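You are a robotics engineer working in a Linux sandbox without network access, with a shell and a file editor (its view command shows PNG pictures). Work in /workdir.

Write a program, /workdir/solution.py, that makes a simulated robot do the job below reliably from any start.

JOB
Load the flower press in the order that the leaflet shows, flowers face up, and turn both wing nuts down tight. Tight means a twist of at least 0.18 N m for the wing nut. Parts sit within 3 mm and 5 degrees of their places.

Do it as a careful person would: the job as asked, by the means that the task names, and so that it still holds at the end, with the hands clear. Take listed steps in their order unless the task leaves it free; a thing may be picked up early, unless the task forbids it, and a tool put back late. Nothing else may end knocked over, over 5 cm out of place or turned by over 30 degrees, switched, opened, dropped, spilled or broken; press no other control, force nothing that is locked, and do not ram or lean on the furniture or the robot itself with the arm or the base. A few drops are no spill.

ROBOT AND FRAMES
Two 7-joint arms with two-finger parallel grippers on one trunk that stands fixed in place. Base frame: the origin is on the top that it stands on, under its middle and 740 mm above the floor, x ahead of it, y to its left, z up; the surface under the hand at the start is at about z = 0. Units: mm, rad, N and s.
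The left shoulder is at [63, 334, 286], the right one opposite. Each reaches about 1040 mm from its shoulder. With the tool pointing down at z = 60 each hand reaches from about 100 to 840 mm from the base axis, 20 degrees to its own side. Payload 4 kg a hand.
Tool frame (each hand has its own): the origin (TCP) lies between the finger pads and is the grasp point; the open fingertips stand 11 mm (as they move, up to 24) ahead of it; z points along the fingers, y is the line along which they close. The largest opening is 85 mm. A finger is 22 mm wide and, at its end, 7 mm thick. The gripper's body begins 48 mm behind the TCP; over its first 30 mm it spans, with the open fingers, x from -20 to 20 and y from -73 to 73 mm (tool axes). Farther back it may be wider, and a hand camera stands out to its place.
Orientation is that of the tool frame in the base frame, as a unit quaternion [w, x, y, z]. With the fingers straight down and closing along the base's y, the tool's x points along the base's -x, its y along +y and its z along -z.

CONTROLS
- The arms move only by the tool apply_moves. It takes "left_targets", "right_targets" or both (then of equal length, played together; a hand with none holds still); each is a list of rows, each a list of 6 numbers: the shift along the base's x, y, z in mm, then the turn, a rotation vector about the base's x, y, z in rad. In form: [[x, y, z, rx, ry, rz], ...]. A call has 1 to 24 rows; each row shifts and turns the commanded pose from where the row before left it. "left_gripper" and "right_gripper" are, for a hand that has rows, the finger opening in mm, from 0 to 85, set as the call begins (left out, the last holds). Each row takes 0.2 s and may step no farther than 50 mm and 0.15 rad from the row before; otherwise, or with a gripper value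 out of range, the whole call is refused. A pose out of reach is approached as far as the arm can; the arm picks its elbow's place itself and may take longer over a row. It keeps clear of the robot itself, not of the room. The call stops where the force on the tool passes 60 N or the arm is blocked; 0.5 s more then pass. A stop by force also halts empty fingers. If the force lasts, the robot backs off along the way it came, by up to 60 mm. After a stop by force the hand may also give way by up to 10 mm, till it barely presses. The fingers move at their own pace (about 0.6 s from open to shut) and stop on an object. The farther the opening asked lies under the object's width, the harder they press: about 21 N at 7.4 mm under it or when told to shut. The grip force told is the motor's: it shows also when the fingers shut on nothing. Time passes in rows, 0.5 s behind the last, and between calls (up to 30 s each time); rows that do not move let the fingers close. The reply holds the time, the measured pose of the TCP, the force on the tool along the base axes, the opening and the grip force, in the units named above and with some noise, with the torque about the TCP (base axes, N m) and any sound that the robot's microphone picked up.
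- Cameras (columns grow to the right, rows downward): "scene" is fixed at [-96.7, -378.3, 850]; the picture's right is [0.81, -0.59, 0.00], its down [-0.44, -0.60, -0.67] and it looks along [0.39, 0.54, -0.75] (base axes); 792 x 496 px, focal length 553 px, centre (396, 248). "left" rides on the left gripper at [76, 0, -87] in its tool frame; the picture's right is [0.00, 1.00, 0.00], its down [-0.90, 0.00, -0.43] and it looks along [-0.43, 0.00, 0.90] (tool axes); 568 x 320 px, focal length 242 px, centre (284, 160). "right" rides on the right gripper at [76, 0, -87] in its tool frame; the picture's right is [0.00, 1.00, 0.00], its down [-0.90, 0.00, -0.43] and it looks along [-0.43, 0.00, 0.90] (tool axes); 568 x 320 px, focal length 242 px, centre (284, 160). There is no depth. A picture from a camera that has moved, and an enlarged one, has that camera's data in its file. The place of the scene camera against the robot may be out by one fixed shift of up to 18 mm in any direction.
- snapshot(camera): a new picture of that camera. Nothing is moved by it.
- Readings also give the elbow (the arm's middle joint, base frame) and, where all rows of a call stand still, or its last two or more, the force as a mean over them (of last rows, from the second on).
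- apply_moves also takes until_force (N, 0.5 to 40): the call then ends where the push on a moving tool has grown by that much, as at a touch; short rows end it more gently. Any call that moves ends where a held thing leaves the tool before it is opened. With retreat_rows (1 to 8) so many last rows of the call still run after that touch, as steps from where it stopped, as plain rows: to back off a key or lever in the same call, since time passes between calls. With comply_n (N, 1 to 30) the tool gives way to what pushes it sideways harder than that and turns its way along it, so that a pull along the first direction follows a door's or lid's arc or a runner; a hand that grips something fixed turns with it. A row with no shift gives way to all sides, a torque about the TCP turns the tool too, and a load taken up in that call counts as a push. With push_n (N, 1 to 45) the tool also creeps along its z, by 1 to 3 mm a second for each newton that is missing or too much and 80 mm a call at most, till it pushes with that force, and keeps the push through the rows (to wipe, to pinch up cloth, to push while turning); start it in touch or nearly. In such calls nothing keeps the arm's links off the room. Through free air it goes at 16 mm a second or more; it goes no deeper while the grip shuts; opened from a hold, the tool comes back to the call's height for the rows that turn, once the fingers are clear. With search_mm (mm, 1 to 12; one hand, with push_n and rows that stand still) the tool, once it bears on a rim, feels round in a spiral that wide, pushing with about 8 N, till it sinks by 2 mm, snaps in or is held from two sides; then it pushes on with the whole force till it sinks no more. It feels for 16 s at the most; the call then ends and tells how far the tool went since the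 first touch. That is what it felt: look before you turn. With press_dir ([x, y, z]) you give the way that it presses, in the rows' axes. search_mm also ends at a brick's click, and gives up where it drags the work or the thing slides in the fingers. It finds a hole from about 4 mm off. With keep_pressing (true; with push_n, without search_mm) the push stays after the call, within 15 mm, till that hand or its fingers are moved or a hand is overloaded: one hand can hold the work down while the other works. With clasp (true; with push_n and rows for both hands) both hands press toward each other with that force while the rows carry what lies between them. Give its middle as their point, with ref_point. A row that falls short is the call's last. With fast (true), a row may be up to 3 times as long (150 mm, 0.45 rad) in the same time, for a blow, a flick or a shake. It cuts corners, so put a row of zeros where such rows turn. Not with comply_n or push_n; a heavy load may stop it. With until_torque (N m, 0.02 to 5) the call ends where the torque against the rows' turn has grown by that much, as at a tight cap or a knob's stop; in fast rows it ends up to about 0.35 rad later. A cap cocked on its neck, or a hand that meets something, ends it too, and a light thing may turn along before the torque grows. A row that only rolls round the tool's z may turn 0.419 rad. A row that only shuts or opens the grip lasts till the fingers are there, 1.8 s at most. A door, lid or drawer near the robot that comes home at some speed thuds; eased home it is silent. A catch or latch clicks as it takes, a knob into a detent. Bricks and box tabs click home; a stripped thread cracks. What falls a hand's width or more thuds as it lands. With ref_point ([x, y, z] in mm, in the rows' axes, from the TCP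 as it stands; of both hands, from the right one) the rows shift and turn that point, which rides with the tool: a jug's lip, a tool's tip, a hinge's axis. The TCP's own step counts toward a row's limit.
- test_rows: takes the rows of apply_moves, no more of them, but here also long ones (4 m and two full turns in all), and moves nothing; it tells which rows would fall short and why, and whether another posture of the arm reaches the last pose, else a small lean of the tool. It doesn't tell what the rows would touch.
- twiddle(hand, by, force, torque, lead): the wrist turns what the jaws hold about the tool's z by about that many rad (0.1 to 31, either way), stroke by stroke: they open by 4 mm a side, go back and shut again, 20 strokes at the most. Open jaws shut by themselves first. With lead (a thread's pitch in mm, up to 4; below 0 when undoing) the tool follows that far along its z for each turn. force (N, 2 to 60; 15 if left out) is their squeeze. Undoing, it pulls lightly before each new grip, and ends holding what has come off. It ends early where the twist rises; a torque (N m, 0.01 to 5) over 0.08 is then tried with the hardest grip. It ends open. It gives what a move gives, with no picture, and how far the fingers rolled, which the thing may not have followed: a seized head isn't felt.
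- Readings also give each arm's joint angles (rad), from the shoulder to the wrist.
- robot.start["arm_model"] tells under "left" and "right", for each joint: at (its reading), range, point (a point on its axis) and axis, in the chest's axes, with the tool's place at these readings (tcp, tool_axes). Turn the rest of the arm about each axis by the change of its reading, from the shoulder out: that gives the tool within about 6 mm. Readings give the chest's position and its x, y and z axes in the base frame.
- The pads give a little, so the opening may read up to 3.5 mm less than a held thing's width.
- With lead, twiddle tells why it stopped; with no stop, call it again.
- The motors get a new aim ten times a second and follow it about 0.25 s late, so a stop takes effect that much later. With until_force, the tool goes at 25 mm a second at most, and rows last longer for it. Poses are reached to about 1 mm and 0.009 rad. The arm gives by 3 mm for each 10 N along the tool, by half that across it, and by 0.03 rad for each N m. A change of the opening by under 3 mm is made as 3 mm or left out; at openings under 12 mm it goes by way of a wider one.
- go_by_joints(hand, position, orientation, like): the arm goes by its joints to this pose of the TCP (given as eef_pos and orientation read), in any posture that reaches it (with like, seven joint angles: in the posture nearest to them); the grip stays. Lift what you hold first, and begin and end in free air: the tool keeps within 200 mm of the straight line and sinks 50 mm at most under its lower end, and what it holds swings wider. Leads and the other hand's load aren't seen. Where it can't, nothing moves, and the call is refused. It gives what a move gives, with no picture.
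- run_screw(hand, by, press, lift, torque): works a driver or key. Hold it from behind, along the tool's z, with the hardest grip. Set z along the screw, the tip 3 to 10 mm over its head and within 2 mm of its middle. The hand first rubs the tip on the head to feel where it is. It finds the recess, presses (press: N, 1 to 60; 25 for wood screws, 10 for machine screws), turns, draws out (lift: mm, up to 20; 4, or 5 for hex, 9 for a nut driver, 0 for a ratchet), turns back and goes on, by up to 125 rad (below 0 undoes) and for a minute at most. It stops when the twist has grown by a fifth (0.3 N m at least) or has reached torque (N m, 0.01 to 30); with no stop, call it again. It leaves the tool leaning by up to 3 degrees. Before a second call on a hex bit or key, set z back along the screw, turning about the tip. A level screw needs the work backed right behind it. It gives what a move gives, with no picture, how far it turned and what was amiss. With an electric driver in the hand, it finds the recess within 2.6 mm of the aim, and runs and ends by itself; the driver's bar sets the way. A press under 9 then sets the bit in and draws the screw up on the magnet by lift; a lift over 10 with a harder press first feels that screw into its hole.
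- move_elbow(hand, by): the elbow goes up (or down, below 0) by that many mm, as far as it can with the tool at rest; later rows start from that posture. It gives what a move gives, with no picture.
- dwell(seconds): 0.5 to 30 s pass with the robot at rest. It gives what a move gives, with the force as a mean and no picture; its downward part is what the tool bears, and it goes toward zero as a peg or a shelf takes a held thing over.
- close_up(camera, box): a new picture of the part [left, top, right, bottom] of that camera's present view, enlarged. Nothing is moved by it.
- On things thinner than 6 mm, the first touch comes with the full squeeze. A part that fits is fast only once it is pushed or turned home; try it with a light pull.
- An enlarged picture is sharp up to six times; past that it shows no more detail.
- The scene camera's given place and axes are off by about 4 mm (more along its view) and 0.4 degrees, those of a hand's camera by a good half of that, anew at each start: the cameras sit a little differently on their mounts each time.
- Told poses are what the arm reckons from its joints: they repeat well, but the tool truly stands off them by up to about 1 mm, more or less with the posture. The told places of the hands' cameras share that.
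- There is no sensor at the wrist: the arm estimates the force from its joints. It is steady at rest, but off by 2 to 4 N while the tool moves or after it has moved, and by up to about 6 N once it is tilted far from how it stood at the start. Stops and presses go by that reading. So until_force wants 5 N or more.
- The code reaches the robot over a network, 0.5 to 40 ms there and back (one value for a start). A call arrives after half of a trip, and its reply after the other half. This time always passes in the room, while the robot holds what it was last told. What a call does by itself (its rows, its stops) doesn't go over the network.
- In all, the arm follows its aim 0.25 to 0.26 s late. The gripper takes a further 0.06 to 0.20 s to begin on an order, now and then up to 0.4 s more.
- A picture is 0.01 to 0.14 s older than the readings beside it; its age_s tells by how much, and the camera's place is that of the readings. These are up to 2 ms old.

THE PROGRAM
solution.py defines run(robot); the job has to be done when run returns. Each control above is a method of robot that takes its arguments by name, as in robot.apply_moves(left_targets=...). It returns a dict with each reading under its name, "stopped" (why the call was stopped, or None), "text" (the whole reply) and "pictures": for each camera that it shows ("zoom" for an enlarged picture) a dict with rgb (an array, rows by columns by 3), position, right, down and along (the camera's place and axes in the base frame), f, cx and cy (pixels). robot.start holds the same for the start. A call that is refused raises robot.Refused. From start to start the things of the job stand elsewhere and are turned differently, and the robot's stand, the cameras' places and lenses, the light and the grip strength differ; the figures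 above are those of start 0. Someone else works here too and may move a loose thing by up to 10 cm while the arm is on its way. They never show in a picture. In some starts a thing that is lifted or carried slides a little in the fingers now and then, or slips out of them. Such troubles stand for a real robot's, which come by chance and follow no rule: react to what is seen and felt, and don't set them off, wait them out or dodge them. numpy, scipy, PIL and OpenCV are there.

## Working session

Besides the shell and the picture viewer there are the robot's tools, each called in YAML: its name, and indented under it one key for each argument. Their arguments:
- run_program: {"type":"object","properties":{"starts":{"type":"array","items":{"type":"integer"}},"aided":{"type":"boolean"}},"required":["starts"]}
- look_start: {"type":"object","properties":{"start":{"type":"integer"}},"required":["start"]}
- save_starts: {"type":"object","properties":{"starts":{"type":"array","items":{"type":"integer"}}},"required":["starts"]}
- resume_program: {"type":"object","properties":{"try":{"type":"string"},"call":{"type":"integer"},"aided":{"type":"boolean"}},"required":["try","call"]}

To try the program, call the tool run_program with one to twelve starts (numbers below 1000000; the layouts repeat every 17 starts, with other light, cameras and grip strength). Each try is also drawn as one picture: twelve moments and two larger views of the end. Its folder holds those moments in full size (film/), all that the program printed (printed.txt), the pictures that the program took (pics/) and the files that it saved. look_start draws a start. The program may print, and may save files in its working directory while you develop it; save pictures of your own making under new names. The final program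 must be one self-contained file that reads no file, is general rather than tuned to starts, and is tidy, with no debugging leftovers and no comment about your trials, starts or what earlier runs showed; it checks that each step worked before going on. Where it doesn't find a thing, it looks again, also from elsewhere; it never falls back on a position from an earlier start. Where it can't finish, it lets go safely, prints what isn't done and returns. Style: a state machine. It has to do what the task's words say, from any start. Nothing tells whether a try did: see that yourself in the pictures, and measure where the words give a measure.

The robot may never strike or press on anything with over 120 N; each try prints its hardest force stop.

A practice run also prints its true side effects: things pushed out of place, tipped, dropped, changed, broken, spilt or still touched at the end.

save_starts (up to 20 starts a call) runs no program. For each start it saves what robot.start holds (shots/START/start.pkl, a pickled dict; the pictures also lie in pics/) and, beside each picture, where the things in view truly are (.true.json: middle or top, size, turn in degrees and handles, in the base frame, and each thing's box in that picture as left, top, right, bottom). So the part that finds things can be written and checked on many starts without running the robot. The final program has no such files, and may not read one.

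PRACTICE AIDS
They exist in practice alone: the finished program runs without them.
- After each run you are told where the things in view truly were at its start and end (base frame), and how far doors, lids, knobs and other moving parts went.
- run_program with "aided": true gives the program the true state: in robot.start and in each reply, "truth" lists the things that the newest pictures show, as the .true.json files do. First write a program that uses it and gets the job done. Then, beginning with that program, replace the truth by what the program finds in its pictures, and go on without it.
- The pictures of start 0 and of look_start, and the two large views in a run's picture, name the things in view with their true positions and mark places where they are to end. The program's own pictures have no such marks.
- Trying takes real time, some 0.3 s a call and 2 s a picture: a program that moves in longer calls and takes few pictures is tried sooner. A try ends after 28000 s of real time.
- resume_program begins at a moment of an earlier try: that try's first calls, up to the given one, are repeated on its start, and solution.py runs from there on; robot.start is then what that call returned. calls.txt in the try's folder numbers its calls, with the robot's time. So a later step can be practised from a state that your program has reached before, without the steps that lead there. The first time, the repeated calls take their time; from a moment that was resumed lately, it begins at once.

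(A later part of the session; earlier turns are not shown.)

```bash
cd /workdir; ls runs | tail -14; cat dev/drop2.py; cat dev/off.py | head -120; cat w/c1.py
```

```text
024_start113
024_start114
025_start115
025_start116
025_start117
025_start118
025_start119
025_start120
025_start121
025_start122
025_start123
025_start124
025_start125
025_start126


# dev only: turn one blotter face down, then drop nuts at awkward places again and again; no threading
SEED = {}
_bring_layer = Job.bring_layer
def seed_of(self): return int(abs(self.rig.robot.start['left_eef_pos'][0] * 10 + self.rig.robot.start['right_eef_pos'][1] * 1000))
def bring_layer(self):
    if FLIP and self.thing.kind is (VIOLET, DAISY)[seed_of(self) % 2] and 'flip' not in SEED:
        SEED['flip'] = 1; log('FLIP'); return self.turn_over
    return _bring_layer(self)
def bring_nut(self):
    n = SEED['n'] = SEED.get('n', 0) + 1
    log('GOT NUT', n)
    b, arm = self.bench, self.arm
    rng = np.random.default_rng(seed_of(self) + n)
    mode = (seed_of(self) + n) % 3 if n <= NUT_DROPS else 3
    if mode == 3: self.put_back(); return None
    best = None
    for _ in range(60):
        yaw = rng.uniform(-np.pi, np.pi)
        if mode == 0: p = apply(b.press, (rng.uniform(-70, 70), rng.choice([-1, 1]) * rng.uniform(54, 64), rng.uniform(20, 50)))
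        if mode == 1: p = apply(b.press, (rng.choice([-1, 1]) * rng.uniform(22, 50), rng.uniform(-12, 12), 76))
        if mode == 2:
            a = rng.uniform(-1.3, 1.3); p = np.r_[list(self.rig.arms.values())[rng.integers(2)].shoulder[:2] + rng.uniform(150, 230) * np.array([np.cos(a), np.sin(a)]), rng.uniform(20, 100)]
            if not self.rig.on_mat(p): continue
        above = flat_pose(*p, yaw)
        f = apply(above @ self.hold, finger_outline(30))
        if min(o.distance(f).min() for o in b.obstacles(self.thing)) < 2: continue
        s = arm.strain(above @ self.hold)
        if best is None or s < best[0]: best = s, above
        if s < 0.6: break
    if best and best[0] < 1.2:
        above = best[1]
        arm.travel(raised(above, 90) @ self.hold); arm.reach(above @ self.hold)
        log('DROP', mode, above[:3, 3], (inverse(b.press) @ above)[:3, 3])
        arm.set_fingers(30); arm.reach(raised(arm.pose, 30)); self.set_hold(None); self.failed.clear(); self.strokes += 1
        raise Trouble('dropped on purpose')
    return self.bring_nut
FLIP, NUT_DROPS = True, 6
Job.bring_layer, Job.bring_nut = bring_layer, bring_nut
exec(open('/workdir/dev/lib.py').read())
import os,types,time,json
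exec(compile(''.join(open(f).read() for f in sorted(glob.glob('/workdir/dev/p[1-8]*_*.py'))),'parts','exec'))
RUNS=['014_start9','014_start4']+['015_start%d'%i for i in(0,12,1000,15,2,7,16,5)]
KINDS={k.name:k for k in LAYERS+(BASE,NUT)}
def exact(run): return run+'/../'+run
def open_run(run):
    S=pickle.load(open(f'/workdir/runs/{run}/shots.pkl','rb')); n=int(run.split('start')[1])
    rig=Rig(types.SimpleNamespace(start=pickle.load(open(f'/workdir/shots/{n if os.path.exists(f"/workdir/shots/{n}") else n%17}/start.pkl','rb'))))
    return S,rig
def view(p,rig):
    p['rgb']=cv2.imdecode(p['png'],1); rig.reading=p['state']
    v=View(p,rig,rig.arms.get(p['cam'])); v.tag=p['tag']; v.truth=p['truth']; del p['rgb']; return v
def things(truth):
    out=[]
    for t in truth or []:
        if t['name'] in KINDS:
            th=Thing(KINDS[t['name']],flat_pose(*t['centre'][:2],t['centre'][2]-t['size'][2]/2-(.5 if t['size'][2]%2 else 0),np.radians(t['yaw']))); th.tilt=t['tilt']; out.append(th)
    return out
PAL=np.array([(70,90,130),(230,230,230),(0,180,0),(255,100,180),(130,0,255),(200,90,0),(240,220,120),(255,255,0),(0,0,0)])
def labelpic(v): return PAL[v.labels]*(0.35+.65*v.free[...,None])
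def layout_truth(n):
    tr={}
    for f in sorted(glob.glob(f'/workdir/shots/{n%17}/pics/*.true.json')):
        for t in json.load(open(f))['things']: tr[t['name'],tuple(t['centre'])]=t
    return list(tr.values())
def drawfit(v,outline,pose,k=3):
    im=cv2.resize(v.rgb,None,fx=k,fy=k,interpolation=cv2.INTER_CUBIC).clip(0,255).astype('u1'); n,(P,U,A,D)=trace(v,outline,pose,v.pose,1.0)
    for u in v.project(apply(pose,outline.points)): cv2.circle(im,tuple(np.int32((u+.5)*k)),1,(0,0,255),-1)
    m=np.sum((v.project(apply(pose,P))-U)*A,1)/D
    for u,mm in zip(U,m): cv2.circle(im,tuple(np.int32((u+.5)*k)),2,(0,255,0) if abs(mm)<2 else (255,0,0),-1)
    return im
def calibrate(S,rig,verbose=False):
    for h,a in rig.arms.items():
        V=[view(p,rig) for p in S if p['tag']=='calib' and p['cam']==h]
        if not V: continue
        T=[t for v in V for t in things(v.truth)]; b=[t for t in T if t.kind is BASE][0]; top=max([t.place[2]+t.kind.height for t in T if np.linalg.norm(t.place[:2]-b.place[:2])<8])
        if top>17: V=[v.without(apply(b.pose,grid((-95,95),(-27,27),(16,top)))) if 0 else v for v in V]
        t0=time.time(); F=fit_edges(V,outline_of(BASE),b.pose,ON_TABLE,calibrate=True); a.mount=F.mount
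        if verbose: print(h,'top',top,'sup %.2f'%F.support,'base',difference(F.pose,b.pose)*[1,1,1,57,57,57],'mount',difference(F.mount,CAMERA_MOUNT)*[1,1,1,1e3,1e3,1e3],'single',np.array([(inverse(F.pose)@fit_edges([v],outline_of(BASE),F.pose,(10,10,5,.001,.001,.1)).pose)[:3,3] for v in V]).T.round(1).tolist(),'%.1fs'%(time.time()-t0))
def drawshape(v,shape,pose,show=False):
    c=shape.paint(v,pose); im=v.rgb.copy()
    if show:
        g=np.median(v.tones[(c<0)&(v.free>0)],axis=0); im=np.dstack([127+127*np.clip(shape.evidence(v,g),-1,1)*v.free]*3)
    im[cv2.morphologyEx(np.uint8(c>0),cv2.MORPH_GRADIENT,np.ones((2,2)))>0]=(0,0,255); return im
def rec(run):
    R=pickle.load(open(glob.glob(f'/workdir/runs/{run}/rec.pkl')[0],'rb')); return R
def recview(R,n,rig):
    name,k,r=R[n]; p=dict(list(r['pictures'].values())[0]); p['rgb']=cv2.imdecode(p['rgb'],1)
    rig.reading=next(R[i][2] for i in range(n,-1,-1) if isinstance(R[i][2],dict) and 'clock' in R[i][2]); return View(p,rig,rig.arms.get(k.get('camera')))
def recrig(R): return Rig(types.SimpleNamespace(start=R[0][2]))
def calls(run,a,b,side):
    R=rec(run); rig=recrig(R); arm=rig.arms[side]
    for n in range(a,b+1):
        name,k,r=R[n]
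        if isinstance(r,str): print(n,name,r); continue
        if 'clock' in r: rig.reading=r
        rows=np.array(k.get(side+'_targets',[[0]*6])); 
        print(n,name,len(rows),rows.sum(0),{a:b for a,b in k.items() if 'targets' not in a and a not in('position','orientation','like')},'->',arm.pose[:3,3],'yaw %.2f'%heading(arm.pose),np.array(arm.read('joint angles')),'st %.1f'%arm.strain(arm.pose),[l[:170] for l in r['text'].split('\n') if not l.startswith(('left_','right_','chest','clock','picture'))])
def log(*a): pass
def snaps(R,a,b): return [n for n in range(a,b+1) if R[n][0] in('snapshot','close_up')]
def logmounts(run,rig):
    import re
    for l in open(f'/workdir/runs/{run}/log.txt'):
        if ' calibrate ' in l and 'STATE' not in l:
            d=np.array(re.findall(r'\[([^\]]*)\]',l)[1].split(),float)/[1,1,1,1e3,1e3,1e3]; rig.arms[l.split()[3]].mount=moved(CAMERA_MOUNT,d)
def opened(run):
    R=rec(run); rig=recrig(R); logmounts(run,rig); Bench(rig).note_room([recview([('s',{'camera':c},dict(R[0][2],pictures={c:R[0][2]['pictures'][c]}))],0,rig) for c in('scene','left','right')]); return R,rig
def brief(run,a,b,side):
    R=rec(run); rig=recrig(R); arm=rig.arms[side]
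    for n in range(a,b+1):
        name,k,r=R[n]
        if isinstance(r,str) or 'clock' not in r: continue
        rig.reading=r; rows=np.array(k.get(side+'_targets',[[0]*6])).sum(0)
        print(n,name[:6],rows[[2,5]],k.get(side+'_gripper',''),k.get('push_n',''),'%.1f'%r['clock'],arm.pose[:3,3].round(1),'yaw %.2f'%heading(arm.pose),'op',arm.opening,arm.read('wrist_force'),arm.read('moment')[2],(r['stopped'] or '')[:25])
exec(open('/workdir/dev/off.py').read())
def show(run,a,b):
    R=rec(run); rig=recrig(R); print('==',run)
    for n in range(a,b+1):
        name,k,r=R[n]
        if isinstance(r,str): print(n,name,k.get('hand'),np.round(k.get('position',0)),r); continue
        if name in('snapshot','close_up'): continue
        rig.reading=r; side=k.get('hand') or ('left' if 'left_targets' in k else 'right'); arm=rig.arms[side]
        rows=np.array(k.get(side+'_targets',[[0]*6])); p=arm.pose
        print(n,name[:6],side[0],len(rows),p[:3,3].round(),'z',p[:3,2].round(1),'q',np.array(arm.read('joint angles')).round(1),'elb',np.round(arm.read('elbow')),'plan',arm.posture(p)[1].round(),'op',arm.opening,'st %.1f'%arm.strain(p),(r['stopped'] or '')[17:70],[l[-70:] for l in r['text'].split('\n') if 'out of reach' in l])
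for s in sys.argv[1:]:
    r,a,b=s.split(','); show(r,int(a),int(b))
```

```bash
cd /workdir; for s in 115 116 117 118 119 120; do echo "== $s"; grep -E "DROP|Setback|GOT NUT|Giving|move_nut| grip |spot|closed" runs/025_start$s/log.txt | awk '/DROP/{p=1} p' | cut -c1-170 | head -60; done
```

```text
== 115
 459  575 DROP 1 [326.89 100.19  76.94] [27.05 11.23 76.  ]
 461  577 PRINT Setback: dropped on purpose
 477  597 grip 0.41 right wing nut 0 -0.39 0 40
 485  608 closed 14.80
 487  609 GOT NUT 2
 496  624 DROP 2 [215.15 229.65  33.47] [175.18  96.7   32.53]
 498  626 PRINT Setback: dropped on purpose
 520  653 grip 0.55 right wing nut 0 -0.39 0 40
 529  666 closed 14.80
 531  668 GOT NUT 3
 537  677 DROP 0 [276.65  91.3   29.23] [27.74 62.25 28.29]
 539  679 PRINT Setback: dropped on purpose
 556  700 grip 0.72 right wing nut 0 -0.39 0 32
 564  711 closed 14.80
 566  713 GOT NUT 4
 568  717 DROP 1 [347.44  47.96  76.93] [-28.1    0.84  76.  ]
 570  719 PRINT Setback: dropped on purpose
 582  732 grip 3.42 right nut's wings -12 0 0.35 8.30
 582  732 STATE move_nut
 589  742 closed 3.40
 590  743 spot [238.84  60.57  38.29] 0.00 0.00
 606  770 grip 0.43 right wing nut 0 -0.39 0 40
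 614  780 closed 14.80
 616  782 GOT NUT 5
 618  785 DROP 2 [261.7  254.33  81.96] [190.68  46.34  81.01]
 620  786 PRINT Setback: dropped on purpose
 634  803 grip 0.57 right wing nut 0 2.75 0 40
 644  816 closed 14.80
 646  818 GOT NUT 6
 648  821 DROP 0 [402.18  98.96  47.38] [ 11.73 -62.5   46.44]
 650  822 PRINT Setback: dropped on purpose
 671  848 grip 3.10 right nut's wings 12 3.14 0.50 8.30
 671  848 STATE move_nut
 677  855 closed 3.40
 678  856 spot [451.65 -48.8   38.69] 2.09 0.00
 698  886 grip 0.48 right wing nut 0 2.75 0 40
 708  898 closed 14.80
 710  899 GOT NUT 7
 710  899 spot [444.69 -97.56  26.1 ] -1.43 0.00
== 116
== 117
 556  662 DROP 2 [218.36 303.19  47.72] [  93.4  -248.47   47.76]
 558  664 PRINT Setback: dropped on purpose
 573  683 grip 0.56 right wing nut 0 -0.39 0 40
 583  698 closed 14.80
 585  700 GOT NUT 2
 588  704 DROP 0 [147.82 111.57  41.61] [ 18.42 -58.54  41.68]
 590  706 PRINT Setback: dropped on purpose
 611  733 grip 2.80 right nut's wings -12 3.14 0 17.30
 611  733 STATE move_nut
 615  739 closed 3.60
 616  741 spot [265.59  91.9   35.64] 0.00 0.00
 632  766 grip 0.53 right wing nut 0 -0.39 0 40
 640  778 closed 14.80
 642  780 GOT NUT 3
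 646  788 DROP 1 [84.74 85.5  75.9 ] [48.11  2.91 76.  ]
 648  790 PRINT Setback: dropped on purpose
 664  811 grip 2.59 right wing nut 0 -0.39 0 26
 675  826 closed 14.80
 677  827 GOT NUT 4
 684  838 DROP 2 [216.12 188.59  79.22] [  18.75 -161.49   79.27]
 686  839 PRINT Setback: dropped on purpose
 703  860 grip 0.48 right wing nut 0 -0.39 0 40
 713  873 closed 14.80
 715  875 GOT NUT 5
 720  882 DROP 0 [117.28 139.7   33.48] [ 59.94 -59.18  33.56]
 722  884 PRINT Setback: dropped on purpose
 750  920 grip 2.70 right nut's wings -12 3.14 0 17.30
 750  920 STATE move_nut
 754  926 closed 3.60
 755  928 spot [264.64  91.97  36.9 ] 0.00 0.00
 771  951 grip 0.45 right wing nut 0 -0.39 0 40
 779  962 closed 14.80
 781  964 GOT NUT 6
 787  973 DROP 1 [146.85  34.4   75.92] [-32.25  -0.33  76.  ]
 789  975 PRINT Setback: dropped on purpose
 813 1010 grip 0.60 right wing nut 0 -0.39 0 32
 821 1024 closed 14.80
 823 1024 GOT NUT 7
 823 1024 spot [286.45  33.76  25.68] 2.74 0.00
== 118
 437  558 DROP 0 [282.51  76.71  48.03] [-58.91  57.68  47.12]
 439  559 PRINT Setback: dropped on purpose
 456  580 grip 0.43 right wing nut 0 -0.39 0 40
 465  593 closed 15.00
 467  594 GOT NUT 2
 469  598 DROP 1 [328.38 108.3   76.91] [-32.31   8.73  76.  ]
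 471  600 PRINT Setback: dropped on purpose
 487  619 grip 2.54 left nut's wings -12 3.14 0 17.30
 487  619 STATE move_nut
 491  626 closed 3.70
 492  627 spot [246.43 -10.3   36.38] -2.09 0.00
 511  657 grip 0.43 right wing nut 0 -0.39 0 40
 520  669 closed 15.00
 522  670 GOT NUT 3
 525  675 DROP 2 [109.92 182.53  80.1 ] [ 64.52 218.16  79.13]
 527  677 PRINT Setback: dropped on purpose
 541  694 grip 0.66 right wing nut 0 2.75 0 40
 549  706 closed 15.00
 551  708 GOT NUT 4
 558  718 DROP 0 [392.9  147.24  50.86] [ -0.41 -59.53  49.94]
 560  720 PRINT Setback: dropped on purpose
 581  747 grip 4.39 right wing nut 0 2.75 0 40
 587  755 PRINT Setback: a finger meets something beside the wing nut
 608  783 grip 5.04 right nut's wings -12 3.14 0 12.30
 608  783 STATE move_nut
 613  791 closed 3.70
 614  792 spot [220.44  88.52  36.44] 3.14 0.00
 634  823 grip 0.52 right wing nut 0 -0.39 0 40
 642  834 closed 15.00
 644  835 GOT NUT 5
 646  838 DROP 1 [325.78 182.43  76.94] [41.67  3.5  76.  ]
 648  840 PRINT Setback: dropped on purpose
 660  855 grip 3.89 left nut's wings 0 0 0 17.30
 660  855 STATE move_nut
 664  861 closed 3.70
 665  862 spot [399.3  261.84  36.94] 0.52 0.05
 683  888 grip 0.43 left wing nut 0 -0.39 0 40
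 693  900 closed 15.00
 695  902 GOT NUT 6
 700  911 DROP 2 [ 139.86 -147.73   23.75] [-267.08  223.18   22.92]
 702  913 PRINT Setback: dropped on purpose
 724  943 grip 0.56 left wing nut 0 2.75 0 40
 733  955 closed 15.00
 735  956 GOT NUT 7
 735  956 spot [204.58 -48.8   26.6 ] -2.47 0.00
== 119
 795 1106 DROP 0 [133.33 144.48  27.5 ] [20.5  62.26 26.86]
 797 1108 PRINT Setback: dropped on purpose
 814 1128 grip 0.54 right wing nut 0 -0.39 0 40
 825 1143 closed 14.80
 827 1144 GOT NUT 2
 834 1154 DROP 1 [175.84 190.59  76.63] [24.31 -0.33 76.  ]
 836 1156 PRINT Setback: dropped on purpose
 853 1178 grip 2.51 right nut's wings 0 3.14 0 17.30
 853 1178 STATE move_nut
 861 1187 closed 3.60
 862 1189 spot [183.06  36.09  36.35] 0.52 0.00
 878 1212 grip 0.37 right wing nut 0 -0.39 0 40
 886 1223 closed 14.80
 888 1225 GOT NUT 3
 896 1236 DROP 2 [207.51 173.05  71.13] [-10.27 -11.02  70.5 ]
 898 1238 PRINT Setback: dropped on purpose
 913 1255 grip 6.11 right toppled wing nut 0 0 0 53
 913 1255 STATE move_nut
 919 1263 PRINT Setback: a finger meets something beside the wing nut
 935 1280 grip 6.57 right wing nut 0 -0.39 0 40
 940 1287 PRINT Setback: a finger meets something beside the wing nut
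 955 1303 grip 8.54 right nut's wings -12 3.14 0.20 17.30
 955 1303 STATE move_nut
 966 1322 PRINT Setback: a finger meets something beside the wing nut
 986 1348 grip 8.32 right wing nut 0 -0.39 0 32
 992 1355 PRINT Setback: a finger meets something beside the wing nut
1008 1373 grip 9.59 right nut's wings -12 0 0.50 8.30
1008 1373 STATE move_nut
1012 1379 closed 3.60
1013 1380 spot [334.81 213.78  38.91] 0.00 0.00
1031 1406 grip 0.54 right wing nut 0 -0.39 0 40
1039 1417 closed 14.80
1041 1419 GOT NUT 4
1045 1425 DROP 0 [190.12  93.74  28.47] [-55.43  56.45  27.82]
1047 1426 PRINT Setback: dropped on purpose
1061 1441 grip 6.39 right toppled wing nut 0 0 0 53
1061 1441 STATE move_nut
1068 1449 closed 38.90
1069 1450 spot [450.51  17.05  24.74] -1.05 2.29
1088 1478 grip 0.44 right wing nut 0 -0.39 0 40
1097 1490 closed 14.80
1099 1492 GOT NUT 5
1102 1496 DROP 1 [169.05 186.58  76.63] [26.12  7.35 76.  ]
1104 1498 PRINT Setback: dropped on purpose
1118 1514 grip 5.50 right nut's wings 12 0 0.65 17.30
1118 1514 STATE move_nut
1127 1529 closed 3.60
1128 1530 spot [332.09 124.93  35.02] 2.62 0.00
1149 1563 grip 1.57 right wing nut 0 2.75 0 32
1159 1576 closed 14.80
1161 1578 GOT NUT 6
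1168 1588 DROP 2 [265.55 258.07  64.24] [  10.85 -111.77   63.63]
1170 1590 PRINT Setback: dropped on purpose
1187 1611 grip 0.49 right wing nut 0 2.75 0 40
1195 1622 closed 14.80
1197 1624 GOT NUT 7
1197 1624 spot [349.5  208.89  26.1 ] -0.92 0.00
== 120
 399  486 DROP 0 [408.    67.17  26.13] [-20.86 -63.83  25.99]
 401  488 PRINT Setback: dropped on purpose
 415  503 grip 0.49 right wing nut 0 2.75 0 40
 423  514 closed 14.90
 425  516 GOT NUT 2
 428  521 DROP 1 [361.78  30.53  76.14] [-47.88 -11.4   76.  ]
 430  523 PRINT Setback: dropped on purpose
 443  537 grip 2.50 right wing nut 0 -0.39 0 32
 454  552 closed 14.90
 456  553 GOT NUT 3
 460  558 DROP 2 [276.64 316.92  36.87] [249.53  16.92  36.6 ]
 462  560 PRINT Setback: dropped on purpose
 476  575 grip 1.55 right wing nut 0 2.75 0 26
 486  588 closed 14.90
 488  589 GOT NUT 4
 496  601 DROP 0 [396.51 112.43  40.96] [ 25.77 -61.28  40.8 ]
 498  603 PRINT Setback: dropped on purpose
 514  622 grip 1.29 right toppled wing nut 0 0 0 53
 514  622 STATE move_nut
 518  630 closed 38.90
 520  632 spot [ 450.59 -412.15   24.41] -2.09 2.93
 542  669 grip 0.97 right wing nut 0 -0.39 0 40
 555  688 closed 14.90
 557  690 GOT NUT 5
 561  696 DROP 1 [325.85 101.52  76.17] [28.71 10.17 76.  ]
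 563  697 PRINT Setback: dropped on purpose
 583  725 grip 4.26 right nut's wings 12 0 0 17.30
 583  725 STATE move_nut
 588  733 closed 4.00
 589  734 spot [202.27  59.31  36.49] 1.05 0.00
 606  761 grip 0.43 right wing nut 0 -0.39 0 40
 615  773 closed 14.90
 617  774 GOT NUT 6
 620  779 DROP 2 [204.96 203.86  76.56] [152.44 109.05  76.32]
 622  781 PRINT Setback: dropped on purpose
 636  798 grip 0.55 right wing nut 0 -0.39 0 40
 649  814 closed 14.90
 651  815 GOT NUT 7
 651  815 spot [243.77  90.36  26.1 ] 0.14 0.00
```

```bash
cd /workdir; for s in 121 122 123 124 125 126; do echo "== $s"; grep -E "DROP|Setback|GOT NUT|Giving| grip |spot|closed" runs/025_start$s/log.txt | awk '/DROP/{p=1} p' | cut -c1-150 | grep -v "on purpose" | head -60; done; tail -30 runs/025_start125/log.txt | cut -c1-200
```

```text
== 121
 415  476 DROP 2 [ 150.91 -186.88   92.84] [-290.62  251.66   92.09]
 435  501 grip 0.56 right wing nut 0 2.75 0 40
 444  513 closed 14.70
 446  515 GOT NUT 2
 452  524 DROP 0 [274.4  169.99  40.76] [36.47 62.9  40.16]
 475  552 grip 0.57 left wing nut 0 -0.39 0 40
 484  563 closed 14.70
 486  565 GOT NUT 3
 490  571 DROP 1 [341.16 182.36  76.6 ] [35.98 -5.   76.  ]
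 511  593 grip 2.19 right nut's wings 0 3.14 0 17.30
 517  602 closed 3.50
 518  604 spot [223.46  61.04  36.62] -1.05 0.00
 534  628 grip 0.55 right wing nut 0 -0.39 0 40
 545  645 closed 14.70
 547  646 GOT NUT 4
 548  648 PRINT Setback: the right hand stopped in row 6 (right hand): the held thing left the tool
 571  678 PRINT Setback: the wing nut is not where it seemed to be
 590  702 grip 1.73 right wing nut 0 -0.39 0 40
 599  715 closed 14.70
 601  716 GOT NUT 5
 606  722 DROP 0 [291.26 112.37  46.58] [-23.3   57.25  45.96]
 627  748 grip 2.43 right nut's wings 12 0 0 17.30
 633  756 closed 3.80
 634  758 spot [231.92 100.16  36.64] 3.14 0.00
 654  790 grip 0.53 right wing nut 0 -0.39 0 40
 663  801 closed 14.70
 665  803 GOT NUT 6
 675  818 DROP 1 [348.49 116.54  76.63] [-30.04   0.26  76.  ]
 697  846 grip 5.18 right nut's wings -12 0 0.35 17.30
 705  858 closed 3.50
 706  859 spot [232.58  91.71  37.99] 0.00 0.00
 724  887 grip 0.53 right wing nut 0 -0.39 0 40
 732  897 closed 14.70
 734  899 GOT NUT 7
 734  899 spot [185.75  45.31  26.5 ] 0.12 0.00
== 122
 517  658 DROP 2 [ 125.75 -177.     74.96] [-219.38  225.     74.37]
 535  680 grip 0.46 right wing nut 0 -0.39 0 40
 545  693 closed 14.80
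 546  694 PRINT Setback: the right hand stopped in row 4 (right hand): the held thing left the tool
 569  723 grip 0.57 left wing nut 0 -0.39 0 40
 587  750 closed 14.80
 589  751 GOT NUT 2
 590  754 PRINT Setback: the left hand stopped in row 7 (left hand): the held thing left the tool
 613  784 grip 0.42 left wing nut 0 2.75 0 40
 621  795 closed 14.80
 623  797 GOT NUT 3
 624  798 PRINT Setback: the left hand stopped in row 5 (left hand): the held thing left the tool
 642  820 grip 0.38 right wing nut 0 -0.39 0 40
 651  831 closed 14.80
 653  833 GOT NUT 4
 659  843 DROP 2 [218.74 175.73  82.6 ] [122.77  98.55  82.17]
 679  867 grip 1.15 right toppled wing nut 0 0 0 53
 683  874 closed 38.80
 684  876 spot [206.33 -66.87  24.05] -1.05 3.55
 711  924 grip 0.37 left wing nut 0 2.75 0 40
 719  935 closed 14.80
 721  936 GOT NUT 5
 724  940 DROP 0 [264.16 119.73  47.73] [62.68 58.71 47.29]
 743  963 grip 0.44 right wing nut 0 -0.39 0 40
 751  973 closed 14.80
 752  975 PRINT Setback: the right hand stopped in row 5 (right hand): the held thing left the tool
 769  994 grip 1.89 right wing nut 0 -0.39 0 32
 777 1004 closed 14.80
 779 1006 GOT NUT 6
 787 1018 DROP 1 [332.34  22.12  76.45] [-41.04   0.24  76.  ]
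 808 1046 grip 4.23 left nut's wings 0 3.14 0 17.30
 814 1053 closed 3.60
 815 1054 spot [229.24 -20.81  35.92] 3.14 0.00
 840 1092 grip 0.32 left wing nut 0 2.75 0 40
 849 1103 closed 14.80
 851 1104 GOT NUT 7
 851 1104 spot [168.36 -23.62  26.2 ] -2.47 0.02
== 123
 368  442 DROP 1 [378.71 -74.8   77.01] [-43.35   5.3   76.  ]
 386  463 grip 1.59 right wing nut 0 2.75 0 40
 395  476 closed 14.70
 397  478 GOT NUT 2
 401  484 DROP 2 [271.82 287.09  70.45] [331.94  44.78  69.56]
 418  504 grip 2.64 right toppled wing nut 0 3.14 0 53
 425  517 closed 39.30
 426  518 spot [387.52 166.59  21.21] 1.57 0.00
 445  546 grip 1.23 left toppled wing nut 0 0 0 53
 457  566 closed 39.30
 458  567 spot [256.98 -43.68  23.48] 0.52 3.17
 488  620 grip 0.54 left wing nut 0 2.75 0 40
 500  636 closed 14.70
 502  637 GOT NUT 3
 508  646 DROP 0 [446.51 -67.86  47.1 ] [-48.81 -62.64  46.1 ]
 527  667 grip 2.07 right wing nut 0 -0.39 0 40
 536  680 closed 14.70
 538  681 GOT NUT 4
 540  684 DROP 1 [388.57 -59.37  77.  ] [-29.96  -7.19  76.  ]
 556  700 grip 4.91 right nut's wings -12 0 0 8.30
 563  710 closed 3.90
 564  711 spot [454.12  66.06  36.1 ] 0.52 0.00
 580  737 grip 0.65 right wing nut 0 -0.39 0 40
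 588  748 closed 14.70
 590  749 GOT NUT 5
 593  754 DROP 2 [223.14 319.17  83.28] [372.31  86.84  82.39]
 610  774 grip 0.65 right wing nut 0 -0.39 0 40
 618  785 closed 14.70
 620  787 GOT NUT 6
 623  792 DROP 0 [431.23   2.06  37.4 ] [ 22.73 -60.3   36.44]
 673  851 grip 1.46 left wing nut 0 2.75 0 40
 681  862 closed 14.70
 683  864 GOT NUT 7
 683  864 spot [506.15 -85.71  26.5 ] -3.00 0.00
== 124
 454  566 DROP 0 [397.45  74.59  24.81] [-64.44 -63.56  24.25]
 472  586 grip 0.51 right wing nut 0 -0.39 0 40
 480  596 closed 14.80
 482  598 GOT NUT 2
 485  602 DROP 1 [321.73 159.05  76.69] [30.73 -1.72 76.  ]
 500  618 grip 2.33 left nut's wings -12 3.14 0 17.30
 504  625 closed 3.60
 505  627 spot [435.55  17.32  35.83] -1.05 0.00
 523  653 grip 0.50 right wing nut 0 2.75 0 40
 535  668 closed 14.80
 537  670 GOT NUT 3
 541  679 DROP 2 [276.48 312.16  83.88] [188.99  19.42  83.01]
 558  700 grip 2.01 right wing nut 0 -0.39 0 40
 565  716 PRINT Setback: the right hand stopped in row 7 (right hand): the force on the tool passed its limit at 70 N (the readings are from after the
 583  738 grip 6.55 left wing nut 0 2.75 0 40
 594  752 closed 14.80
 596  754 GOT NUT 4
 599  758 DROP 0 [268.78  92.69  50.13] [-26.71  60.8   49.49]
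 623  788 grip 2.41 right toppled wing nut 0 0 0 53
 627  794 PRINT Setback: the fingers did not close on the toppled wing nut as they should
 670  865 grip 2.84 right nut's wings 0 0 0 12.30
 678  876 closed 3.60
 679  878 spot [209.11  46.32  35.92] 1.05 0.00
 696  901 grip 0.43 right wing nut 0 -0.39 0 40
 708  915 closed 14.80
 710  916 GOT NUT 5
 712  919 DROP 1 [324.85 175.61  76.7 ] [46.61 -7.35 76.  ]
 728  938 grip 2.25 left wing nut 0 -0.39 0 40
 737  950 closed 14.80
 739  951 GOT NUT 6
 751  968 DROP 2 [ 196.51 -167.69   32.23] [-272.88  172.3    31.83]
 776 1002 grip 0.42 left wing nut 0 -0.39 0 40
 784 1012 closed 14.80
 787 1014 GOT NUT 7
 787 1014 spot [237.33 -42.4   26.2 ] 2.75 0.00
== 125
 415  539 DROP 1 [341.99 126.36  76.84] [ 47.74 -10.56  76.  ]
 429  555 grip 0.56 right wing nut 0 -0.39 0 40
 441  572 closed 14.80
 443  574 GOT NUT 2
 445  577 DROP 2 [238.08 327.04  51.32] [264.33  53.9   50.41]
 462  596 grip 2.60 right wing nut 0 2.75 0 40
 475  613 closed 14.80
 477  614 GOT NUT 3
 489  632 DROP 0 [387.69 123.28  33.26] [ 36.15 -54.89  32.43]
 639  839 PRINT Giving up: 'survey' keeps failing.
== 126
 743 1007 DROP 1 [323.38 103.98  76.39] [30.4   8.42 76.  ]
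 760 1027 grip 0.44 right wing nut 0 -0.39 0 40
 768 1038 closed 14.80
 770 1040 GOT NUT 2
 774 1045 DROP 2 [143.6  190.53  32.56] [151.07 167.33  32.19]
 791 1063 grip 0.58 right wing nut 0 -0.39 0 40
 802 1078 closed 14.80
 804 1079 GOT NUT 3
 810 1087 DROP 0 [397.21 100.22  34.49] [ 12.01 -63.18  34.1 ]
 832 1115 grip 1.77 left wing nut 0 -0.39 0 26
 845 1132 closed 14.80
 847 1135 GOT NUT 4
 850 1140 DROP 1 [328.29 101.08  76.39] [26.58  4.19 76.  ]
 867 1160 grip 1.40 left toppled wing nut 0 0 0 53
 876 1175 PRINT Setback: the fingers did not close on the toppled wing nut as they should
 892 1194 grip 4.94 right nut's wings 12 0 0.50 17.30
 898 1204 closed 4.00
 899 1205 spot [376.79 267.18  34.98] 1.57 0.01
 919 1234 grip 0.65 left wing nut 0 -0.39 0 40
 929 1248 closed 14.80
 931 1250 GOT NUT 5
 938 1262 PRINT Setback: the left hand stopped in row 4 (left hand): the held thing left the tool
 961 1292 grip 0.69 left toppled wing nut 0 0 0 53
 972 1309 closed 38.80
 974 1312 spot [657.68 -89.72  24.63] 0.52 2.66
1000 1355 grip 0.59 right wing nut 0 2.75 0 40
1005 1361 PRINT Setback: the wing nut is not where it seemed to be
1023 1385 grip 4.98 left nut's wings 12 3.14 0.65 17.30
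1030 1398 closed 4.00
1031 1399 spot [ 584.99 -175.8    37.8 ] -1.57 0.02
1052 1433 grip 0.56 right wing nut 0 2.75 0 40
1063 1449 closed 14.80
1065 1451 GOT NUT 6
1066 1453 PRINT Setback: the right hand stopped in row 7 (right hand): the held thing left the tool
1080 1466 grip 0.49 right wing nut 0 2.75 0 40
1088 1479 closed 14.80
1090 1480 GOT NUT 7
1090 1480 spot [ 575.39 -103.45   25.6 ] -1.40 0.00
 601  785 STATE choose
 601  785 choose wing nut [376.99  79.84  52.  ] True 3.58 right wing nut 0 -0.39 0 32
 601  785 STATE examine
 604  791 STATE survey
 609  795 leaflet 0.75 [524.67 112.44]
 609  795 survey [340.54  77.5    0.83] ('wing', [384.0, 127.0], 0.83, True) ('wing', [344.0, 89.0], 0.67, True)
 609  795 STATE choose
 609  795 choose wing nut [384.49 127.38   0.  ] True 7.80 right nut's wings 12 0 0 12.30
 609  795 STATE examine
 612  802 STATE choose
 612  802 choose wing nut [343.51  89.36  52.  ] True 8.21 right wing nut 0 -0.39 0 32
 612  802 STATE examine
 614  804 STATE survey
 619  808 leaflet 0.74 [524.67 116.33]
 619  808 survey [340.54  77.5    0.83] ('wing', [384.0, 126.0], 0.97, True) ('wing', [343.0, 91.0], 0.69, True)
 619  808 STATE choose
 619  808 choose wing nut [383.75 126.23   0.  ] True 8.00 right wing nut 0 -0.39 0 40
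 619  808 STATE examine
 622  814 STATE survey
 627  819 leaflet 0.75 [524.71 112.71]
 627  819 survey [340.54  77.5    0.83] ('wing', [385.0, 127.0], 0.86, True) ('wing', [344.0, 91.0], 0.69, True)
 627  819 STATE choose
 627  819 choose wing nut [343.81  90.62  52.  ] True 8.52 left nut's wings 12 3.14 0.50 8.30
 627  819 STATE examine
 634  832 STATE choose
 634  832 choose wing nut [384.58 127.46   0.  ] True 9.41 left wing nut 0 -0.39 0 32
 634  832 STATE examine
 639  839 PRINT Giving up: 'survey' keeps failing.
 642  846 PRINT Not done: a wing nut is not tight; a wing nut is not tight.
 642  846 wall 810
```

```bash
cd /workdir; cat dev/p4_views.py dev/p5_find.py; cat dev/lib.py
```

```text
# ---------------------------------------------------------------------------------------------
# Pictures
# ---------------------------------------------------------------------------------------------

# The middle and the spread of each colour's tones (see View.measure_tones).
COLOURS = {"mat": ((0.0, 0.0, -0.1), (0.07, 0.07, 0.45)),
           "pale": ((0.11, -0.18, 0.45), (0.06, 0.07, 0.28)),
           "green": ((-0.26, -0.47, 0.05), (0.10, 0.13, 0.40)),
           "pink": ((0.48, 0.01, 0.12), (0.12, 0.09, 0.35)),
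           "violet": ((0.45, 0.55, -0.5), (0.15, 0.20, 0.35)),
           "orange": ((0.45, -0.52, -0.1), (0.07, 0.10, 0.30)),
           "beech": ((0.28, -0.46, 0.3), (0.05, 0.10, 0.18)),
           "gold": ((0.37, -1.05, -0.3), (0.13, 0.27, 0.55))}
LABEL = {name: number for number, name in enumerate(COLOURS)}
NO_COLOUR, UNSEEN = -1, -2


def finger_solids(opening):
    """Corner points of convex solids that cover the fingers, in the tool frame."""
    pad, tip = opening / 2, fingertip(opening)
    sections = [[(11.5, pad - 0.5, tip), (11.5, pad + 8, tip), (11.5, pad - 0.5, tip - 39)],
                [(9, pad + 4, tip - 4), (9, pad + 15, tip - 9), (13, pad + 23, tip - 40), (13, pad, tip - 38)],
                [(18, pad - 1, tip - 43), (13, pad + 25, tip - 38), (18, 72, -65), (18, 12, -70)],
                [(17, 0, -49), (17, 40, -49), (17, 40, -70), (17, 0, -70)]]
    return [np.array([(way * x, side * y, z) for x, y, z in section for way in (-1, 1)])
            for section in sections for side in (-1, 1)]


class View:
    """A picture, the pose of its camera, and the pixels that the robot hides."""

    def __init__(self, picture, rig, arm=None):
        self.rig, self.arm, self.focal = rig, arm, picture["f"]
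        self.centre = np.array([picture["cx"], picture["cy"]]) - 0.5
        self.rgb = np.asarray(picture["rgb"], np.float32)
        self.size = np.array(self.rgb.shape[1::-1])
        self.told = shift(*picture["position"])
        self.told[:3, :3] = np.c_[picture["right"], picture["down"], picture["along"]]
        self.tool = arm.pose if arm else None
        self.trust = 1.0 if arm else 0.85
        self.free = self.mask(np.vstack([MAST] + [each.body(each is not arm) for each in rig.arms.values()]))
        if arm:
            for solid in finger_solids(arm.opening):
                self.hide(apply(self.tool, solid))
        self.tones = self.measure_tones()
        self.labels = self.name_colours()

    @property
    def pose(self):
        return self.tool @ self.arm.mount if self.arm else self.told

    def project(self, points, pose=None):
        seen = apply(inverse(self.pose if pose is None else pose), points)
        return seen[..., :2] / np.maximum(seen[..., 2:], 1.0) * self.focal + self.centre

    def rays(self, stride):
        """Unit directions of every so many pixels."""
        columns, rows = np.meshgrid(*(np.arange(stride / 2 - 0.5, size, stride) for size in self.size))
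        rays = np.dstack([columns - self.centre[0], rows - self.centre[1], np.full(rows.shape, self.focal)])
        return rays @ self.pose[:3, :3].T / np.linalg.norm(rays, axis=2, keepdims=True)

    def mask(self, balls):
        way = balls[:, :3] - self.pose[:3, 3]
        tangent = np.sum(way ** 2, axis=1) - (balls[:, 3] + 4) ** 2
        hidden = np.any(self.rays(4) @ way[tangent > 0].T > np.sqrt(tangent[tangent > 0]), axis=2)
        return cv2.resize(np.uint8(~hidden), self.size.tolist(), interpolation=cv2.INTER_NEAREST)

    def hide(self, solid):
        """Take the picture of a convex solid out of the usable pixels."""
        outline = cv2.convexHull(np.int32(np.clip(self.project(solid), -9000, 9000).round()))
        cv2.fillConvexPoly(self.free, outline, 0)

    @staticmethod
    def sample(image, pixels):
        flat = np.float32(pixels).reshape(-1, pixels.shape[-2], 2)
        return cv2.remap(image, flat, None, cv2.INTER_LINEAR).reshape(pixels.shape[:-1] + image.shape[2:])

    def shows(self, pixels):
        return self.sample(self.free * 255, pixels) > 250

    def measure_tones(self):
        """Logarithms of red over green, of blue over green and of green, each less that of the table's mat."""
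        logs = np.log(cv2.GaussianBlur(self.rgb, (0, 0), 0.6) + 8)
        tones = np.dstack([logs[..., 0] - logs[..., 1], logs[..., 2] - logs[..., 1], logs[..., 1]])
        rays, eye, memory = self.rays(4), self.pose[:3, 3], self.rig.mat_tones
        pixels = self.project(eye + rays * 100)
        usable = self.rig.on_mat(eye - rays * eye[2] / np.minimum(rays[..., 2:], -0.01)) & self.shows(pixels)
        table = self.sample(tones, pixels)[usable]
        if self.arm not in memory and len(table) > 200:
            by_blueness = table[np.argsort(table[:, 1] - table[:, 0])]
            memory[self.arm] = np.median(by_blueness[int(0.6 * len(table)):int(0.9 * len(table))], axis=0)
        usual = memory.get(self.arm, np.float32([-0.04, 0.1, 4.8]))
        mat = table[np.all(np.abs(table - usual) < (0.06, 0.06, 0.6), axis=1)]
        return tones - (np.median(mat, axis=0) if len(mat) > 200 else usual)

    def name_colours(self):
        """The number of each pixel's nearest colour, or NO_COLOUR."""
        distances = np.array([np.sum(((self.tones - np.float32(middle)) / np.float32(spread)) ** 2, axis=2)
                              for middle, spread in COLOURS.values()])
        labels = np.where(distances.min(axis=0) < 14, distances.argmin(axis=0), NO_COLOUR)
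        labels[self.rgb[..., :2].min(axis=2) > 245] = LABEL["pale"]
        return labels.astype(np.int8)

    def colours_at(self, points):
        """The colour's number at each point, or UNSEEN."""
        pixels = np.rint(self.project(points)).astype(np.int32)
        inside = np.all((pixels >= 0) & (pixels < self.size), axis=-1)
        columns, rows = np.moveaxis(pixels * inside[..., None], -1, 0)
        return np.where(inside & (self.free[rows, columns] > 0), self.labels[rows, columns], UNSEEN)

    def covers(self, thing):
        return np.mean(self.colours_at(apply(thing.pose, border(thing.kind, 0, thing.kind.height))) != UNSEEN) > 0.8

    def without(self, *solids):
        """The same picture, less what these solids hide."""
        view = copy.copy(self)
        view.free = self.free.copy()
        for solid in solids:
            view.hide(solid)
        return view


def look(rig, arm=None):
    """A picture by a hand's camera, or else by the scene camera."""
    camera = arm.side if arm else "scene"
    return View(rig.call("snapshot", camera=camera)["pictures"][camera], rig, arm)


def look_closely(arm, point, size):
    """An enlarged picture, so many mm high, round a point."""
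    lens = arm.rig.robot.start["pictures"][arm.side]
    seen = apply(inverse(arm.pose @ arm.mount), point)
    whole = np.array(np.shape(lens["rgb"])[1::-1])
    half = np.minimum(np.array([1.4, 1.0]) * size / 2 * lens["f"] / max(seen[2], 60), whole / 2)
    middle = np.clip(seen[:2] / max(seen[2], 60) * lens["f"] + (lens["cx"], lens["cy"]), half, whole - half)
    box = [int(edge) for edge in (*middle - half, *middle + half)]
    return View(arm.rig.call("close_up", camera=arm.side, box=box)["pictures"]["zoom"], arm.rig, arm)


# ---------------------------------------------------------------------------------------------
# Finding things by their colours. A pattern is a list of (points, colour, whether it is wanted).
# ---------------------------------------------------------------------------------------------

RASTER = 8


def border(kind, margin, height):
    """Points along a part's outline, a margin outside it."""
    length, width = kind.half[:2] + margin
    return np.vstack([grid(np.linspace(-length, length, 9), (-width, width), (height,)),
                      grid((-length, length), np.linspace(-0.6 * width, 0.6 * width, 4), (height,))])


def petals(kind):
    """Points on each of the flowers, or doilies, that a layer has on its face."""
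    return np.array([grid(np.add(x, (-8, -6, 6, 8)), (-2, 0, 2), (kind.height,)) for x in kind.spots])


def part_pattern(kind):
    """Only its flowers tell the violet blotter from a vent card, and only doilies the top board from the base."""
    pattern = [(np.vstack([border(kind, -4, kind.height), border(kind, -9, kind.height)]), kind.colour, True),
               (border(kind, 7, kind.height), kind.colour, False)]
    if kind is VIOLET:
        pattern.append((np.vstack(petals(VIOLET)), VIOLET.marks, True))
    if kind is BASE:
        pattern.append((np.vstack(petals(BOARD)), BOARD.marks, False))
    return pattern


def press_pattern(top, height):
    """The base, with the upper face of its topmost layer at this height."""
    if top is BASE:
        return part_pattern(BASE)
    rim = [] if top is BOARD else [(border(BASE, -3, BASE.height), "orange", True)]
    return rim + [(np.vstack([border(top, -4, height), border(top, -9, height)]), top.colour, True),
                  (border(BASE, 9, BASE.height), "orange", False)]


def leaflet_pattern():
    """The sheet's lower edge and its sides, and the two brown drawings in its bottom row."""
    edge = np.linspace(-200, 200, 17)
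    drawings = np.vstack([on_leaflet(np.linspace(30, 170, 5), (25, 75)), on_leaflet((-135, -120), (52, 60)),
                          on_leaflet((-105, -90, -75), (36, 42))])
    paper = np.vstack([on_leaflet((-185, -25), (20, 45, 70)), on_leaflet((-202, 202), (40, 80, 130, 190))])
    return [(drawings, "orange", True), (paper, "pale", True), (grid(edge, (-20,), (0,)), "pale", False)]


def likeness(views, pattern, places, height):
    """From 0 to 1, how well the pictures show a pattern at each of the places (x, y, yaw)."""
    cos, sin = np.cos(places[:, 2:]), np.sin(places[:, 2:])
    score = np.ones(len(places))
    for points, colour, wanted in pattern:
        x, y, z = points.T
        world = np.dstack([places[:, :1] + cos * x - sin * y, places[:, 1:2] + sin * x + cos * y,
                           np.broadcast_to(z + height, (len(places), len(z)))])
        labels = np.hstack([view.colours_at(world) for view in views])
        seen = np.sum(labels != UNSEEN, axis=1)
        right = np.sum(labels == LABEL[colour], axis=1)
        right = right if wanted else seen - right
        score *= right / np.maximum(seen, (0.7 if wanted else 0.5) * len(points))
    return score


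def search(views, pattern, seeds, yaws, height, count):
    """The best few distinct matches of a pattern, as (likeness, pose)."""
    places = np.c_[np.repeat(seeds, len(yaws), axis=0), np.tile(yaws, len(seeds))]
    scores, found = likeness(views, pattern, places, height), []
    for _ in range(count if len(places) else 0):
        if scores.max() < 0.2:
            break
        place = places[scores.argmax()]
        scores[np.linalg.norm(places[:, :2] - place[:2], axis=1) < 40] = 0
        for size in (4.0, 2.0, 1.0):
            near = place + grid(*[range(-2, 3)] * 3) * (size, size, size / 100)
            local = likeness(views, pattern, near, height)
            place = near[local > local.max() - 0.02].mean(axis=0)
        found.append((local.max(), flat_pose(place[0], place[1], height, place[2])))
    return sorted(found, key=lambda match: -match[0])


def table_points(height):
    """A raster, along the mat's axes, of all places where the mat can lie."""
    return apply(MAT_AXES, np.dstack(np.meshgrid(np.arange(0, 760, RASTER), np.arange(-760, 600, RASTER), [height])))


def seeds_of(view, colour, height):
    """Places on the mat with a good share of a colour about them."""
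    points = table_points(height)
    share = cv2.blur(np.float32(view.colours_at(points) == LABEL[colour]), (7, 7))
    return points[(share > 0.25) & view.rig.on_mat(points)][:, :2]


def find_mat_edge(views):
    """Where the mat's right edge lies across the table; in doubt, nearer to the robot."""
    points = table_points(0)
    bare = np.any([view.colours_at(points) == LABEL["mat"] for view in views], axis=0)
    count, patches = cv2.connectedComponents(cv2.morphologyEx(np.uint8(bare), cv2.MORPH_OPEN, np.ones((3, 3))))
    if count < 2:
        return 0.0
    across = points[patches == 1 + np.bincount(patches.ravel())[1:].argmax()] @ MAT_AXES[:3, 1]
    return max(across.min(), across.max() - MAT_SIZE[1])


HALF_TURN = np.arange(0, np.pi, np.pi / 24)


def find_leaflet(views):
    """The best match of the leaflet, as (likeness, pose). By itself the scene camera judges its distance badly."""
    seeds, yaws = grid(np.arange(300, 740, 16), np.arange(-480, 590, 24)), np.arange(-2.5, -0.6, 0.1)
    groups = (1.0, views), (0.9, [view for view in views if view.arm]), (0.65, [view for view in views if not view.arm])
    matches = [(trust * score, pose) for trust, group in groups
               for score, pose in search(group, leaflet_pattern(), seeds, yaws, 0.0, 3)]
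    return max(matches, key=first, default=(0.0, None))


def find_press(view, top, height):
    """The best match of the press, as (likeness, pose)."""
    seeds = seeds_of(view, top.colour, height)
    return (search([view], press_pattern(top, height), seeds, HALF_TURN, 0.0, 3) + [(0.0, None)])[0]


def face_shown(views, kind, pose):
    """Of the flowers that a layer at this pose would show, the share that the pictures do show."""
    if not kind.spots:
        return 1.0
    spots = [spot[spot != UNSEEN] for view in views for spot in view.colours_at(apply(pose, petals(kind)))]
    return np.mean([np.mean(spot == LABEL[kind.marks]) > 0.2 for spot in spots if len(spot) > 8] or 0.0)


def find_layers(view, height=10.0):
    """The cards and the top board that a picture shows."""
    found = []
    for kind in dict.fromkeys(LAYERS):
        seeds = seeds_of(view, kind.colour, height + kind.height)
        for score, pose in search([view], part_pattern(kind), seeds, HALF_TURN, height, 5 if kind is VENT else 3):
            if score > 0.4 and not (kind is VENT and face_shown([view], VIOLET, pose)):
                found.append(Thing(kind, pose, face_shown([view], kind, pose) > 0, score))
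    return found


def gold_patches(view, height):
    """The rays to gold patches that would have about a nut's size at this height."""
    gold = cv2.morphologyEx(np.uint8(view.labels == LABEL["gold"]) & view.free, cv2.MORPH_CLOSE, np.ones((3, 3)))
    _, _, stats, centres = cv2.connectedComponentsWithStats(gold)
    rays = np.c_[(centres[1:] - view.centre) / view.focal, np.ones(len(centres) - 1)] @ view.pose[:3, :3].T
    depths = (height - view.pose[2, 3]) / np.minimum(rays[:, 2], -0.01)
    areas = stats[1:, cv2.CC_STAT_AREA] * (depths / view.focal) ** 2
    return [ray / np.linalg.norm(ray) for area, ray in zip(areas, rays) if 70 < area < 1000]


def find_nuts(view, height=0.0):
    """The wing nuts that a picture shows, taken to stand at this height."""
    found, eye = [], view.pose[:3, 3]
    for ray in gold_patches(view, height + NUT_MIDDLE):
        place = eye + ray * (height + NUT_MIDDLE - eye[2]) / ray[2]
        core = place + np.vstack([circle(12) * radius for radius in (4, 6, 8)])
        depth = -np.median(view.sample(view.tones, view.project(core))[:, 1])
        score = np.mean(view.colours_at(core) == LABEL["gold"]) * np.clip((depth - 0.35) / 0.25, 0, 1)
        if score > 0.3:
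            found.append(Thing(NUT, shift(*place[:2], height), True, score))
    return found
import pickle,cv2,numpy as np,glob,sys
np.set_printoptions(precision=2,suppress=True,linewidth=200)
def load(run):
    S=pickle.load(open(glob.glob(f'/workdir/runs/{run}*/shots.pkl')[0],'rb'))
    for p in S: p['rgb']=cv2.imdecode(p['png'],1)
    return S
def sheet(ims,cols,w,out='/workdir/w/a.png',labels=None,h=None):
    h=h or int(w*320/568); R=[]
    for i,im in enumerate(ims):
        im=np.clip(im,0,255).astype('u1')
        if im.ndim==2: im=np.dstack([im]*3)
        k=min(w/im.shape[1],h/im.shape[0]); im=cv2.resize(im[:,:,::-1],None,fx=k,fy=k,interpolation=cv2.INTER_AREA if k<1 else cv2.INTER_CUBIC)
        c=np.zeros((h,w,3),'u1'); c[:im.shape[0],:im.shape[1]]=im[:h,:w]
        if labels: cv2.putText(c,str(labels[i]),(4,14),0,.5,(0,0,255),1)
        R.append(c)
    while len(R)%cols: R.append(R[0]*0)
    cv2.imwrite(out,np.vstack([np.hstack(R[i:i+cols]) for i in range(0,len(R),cols)]))
def sub(f,a,b):
    f=glob.glob('/workdir/dev/'+f+'_*.py')[0]; s=open(f).read(); assert s.count(a)==1,(f,s.count(a),a); open(f,'w').write(s.replace(a,b))
```

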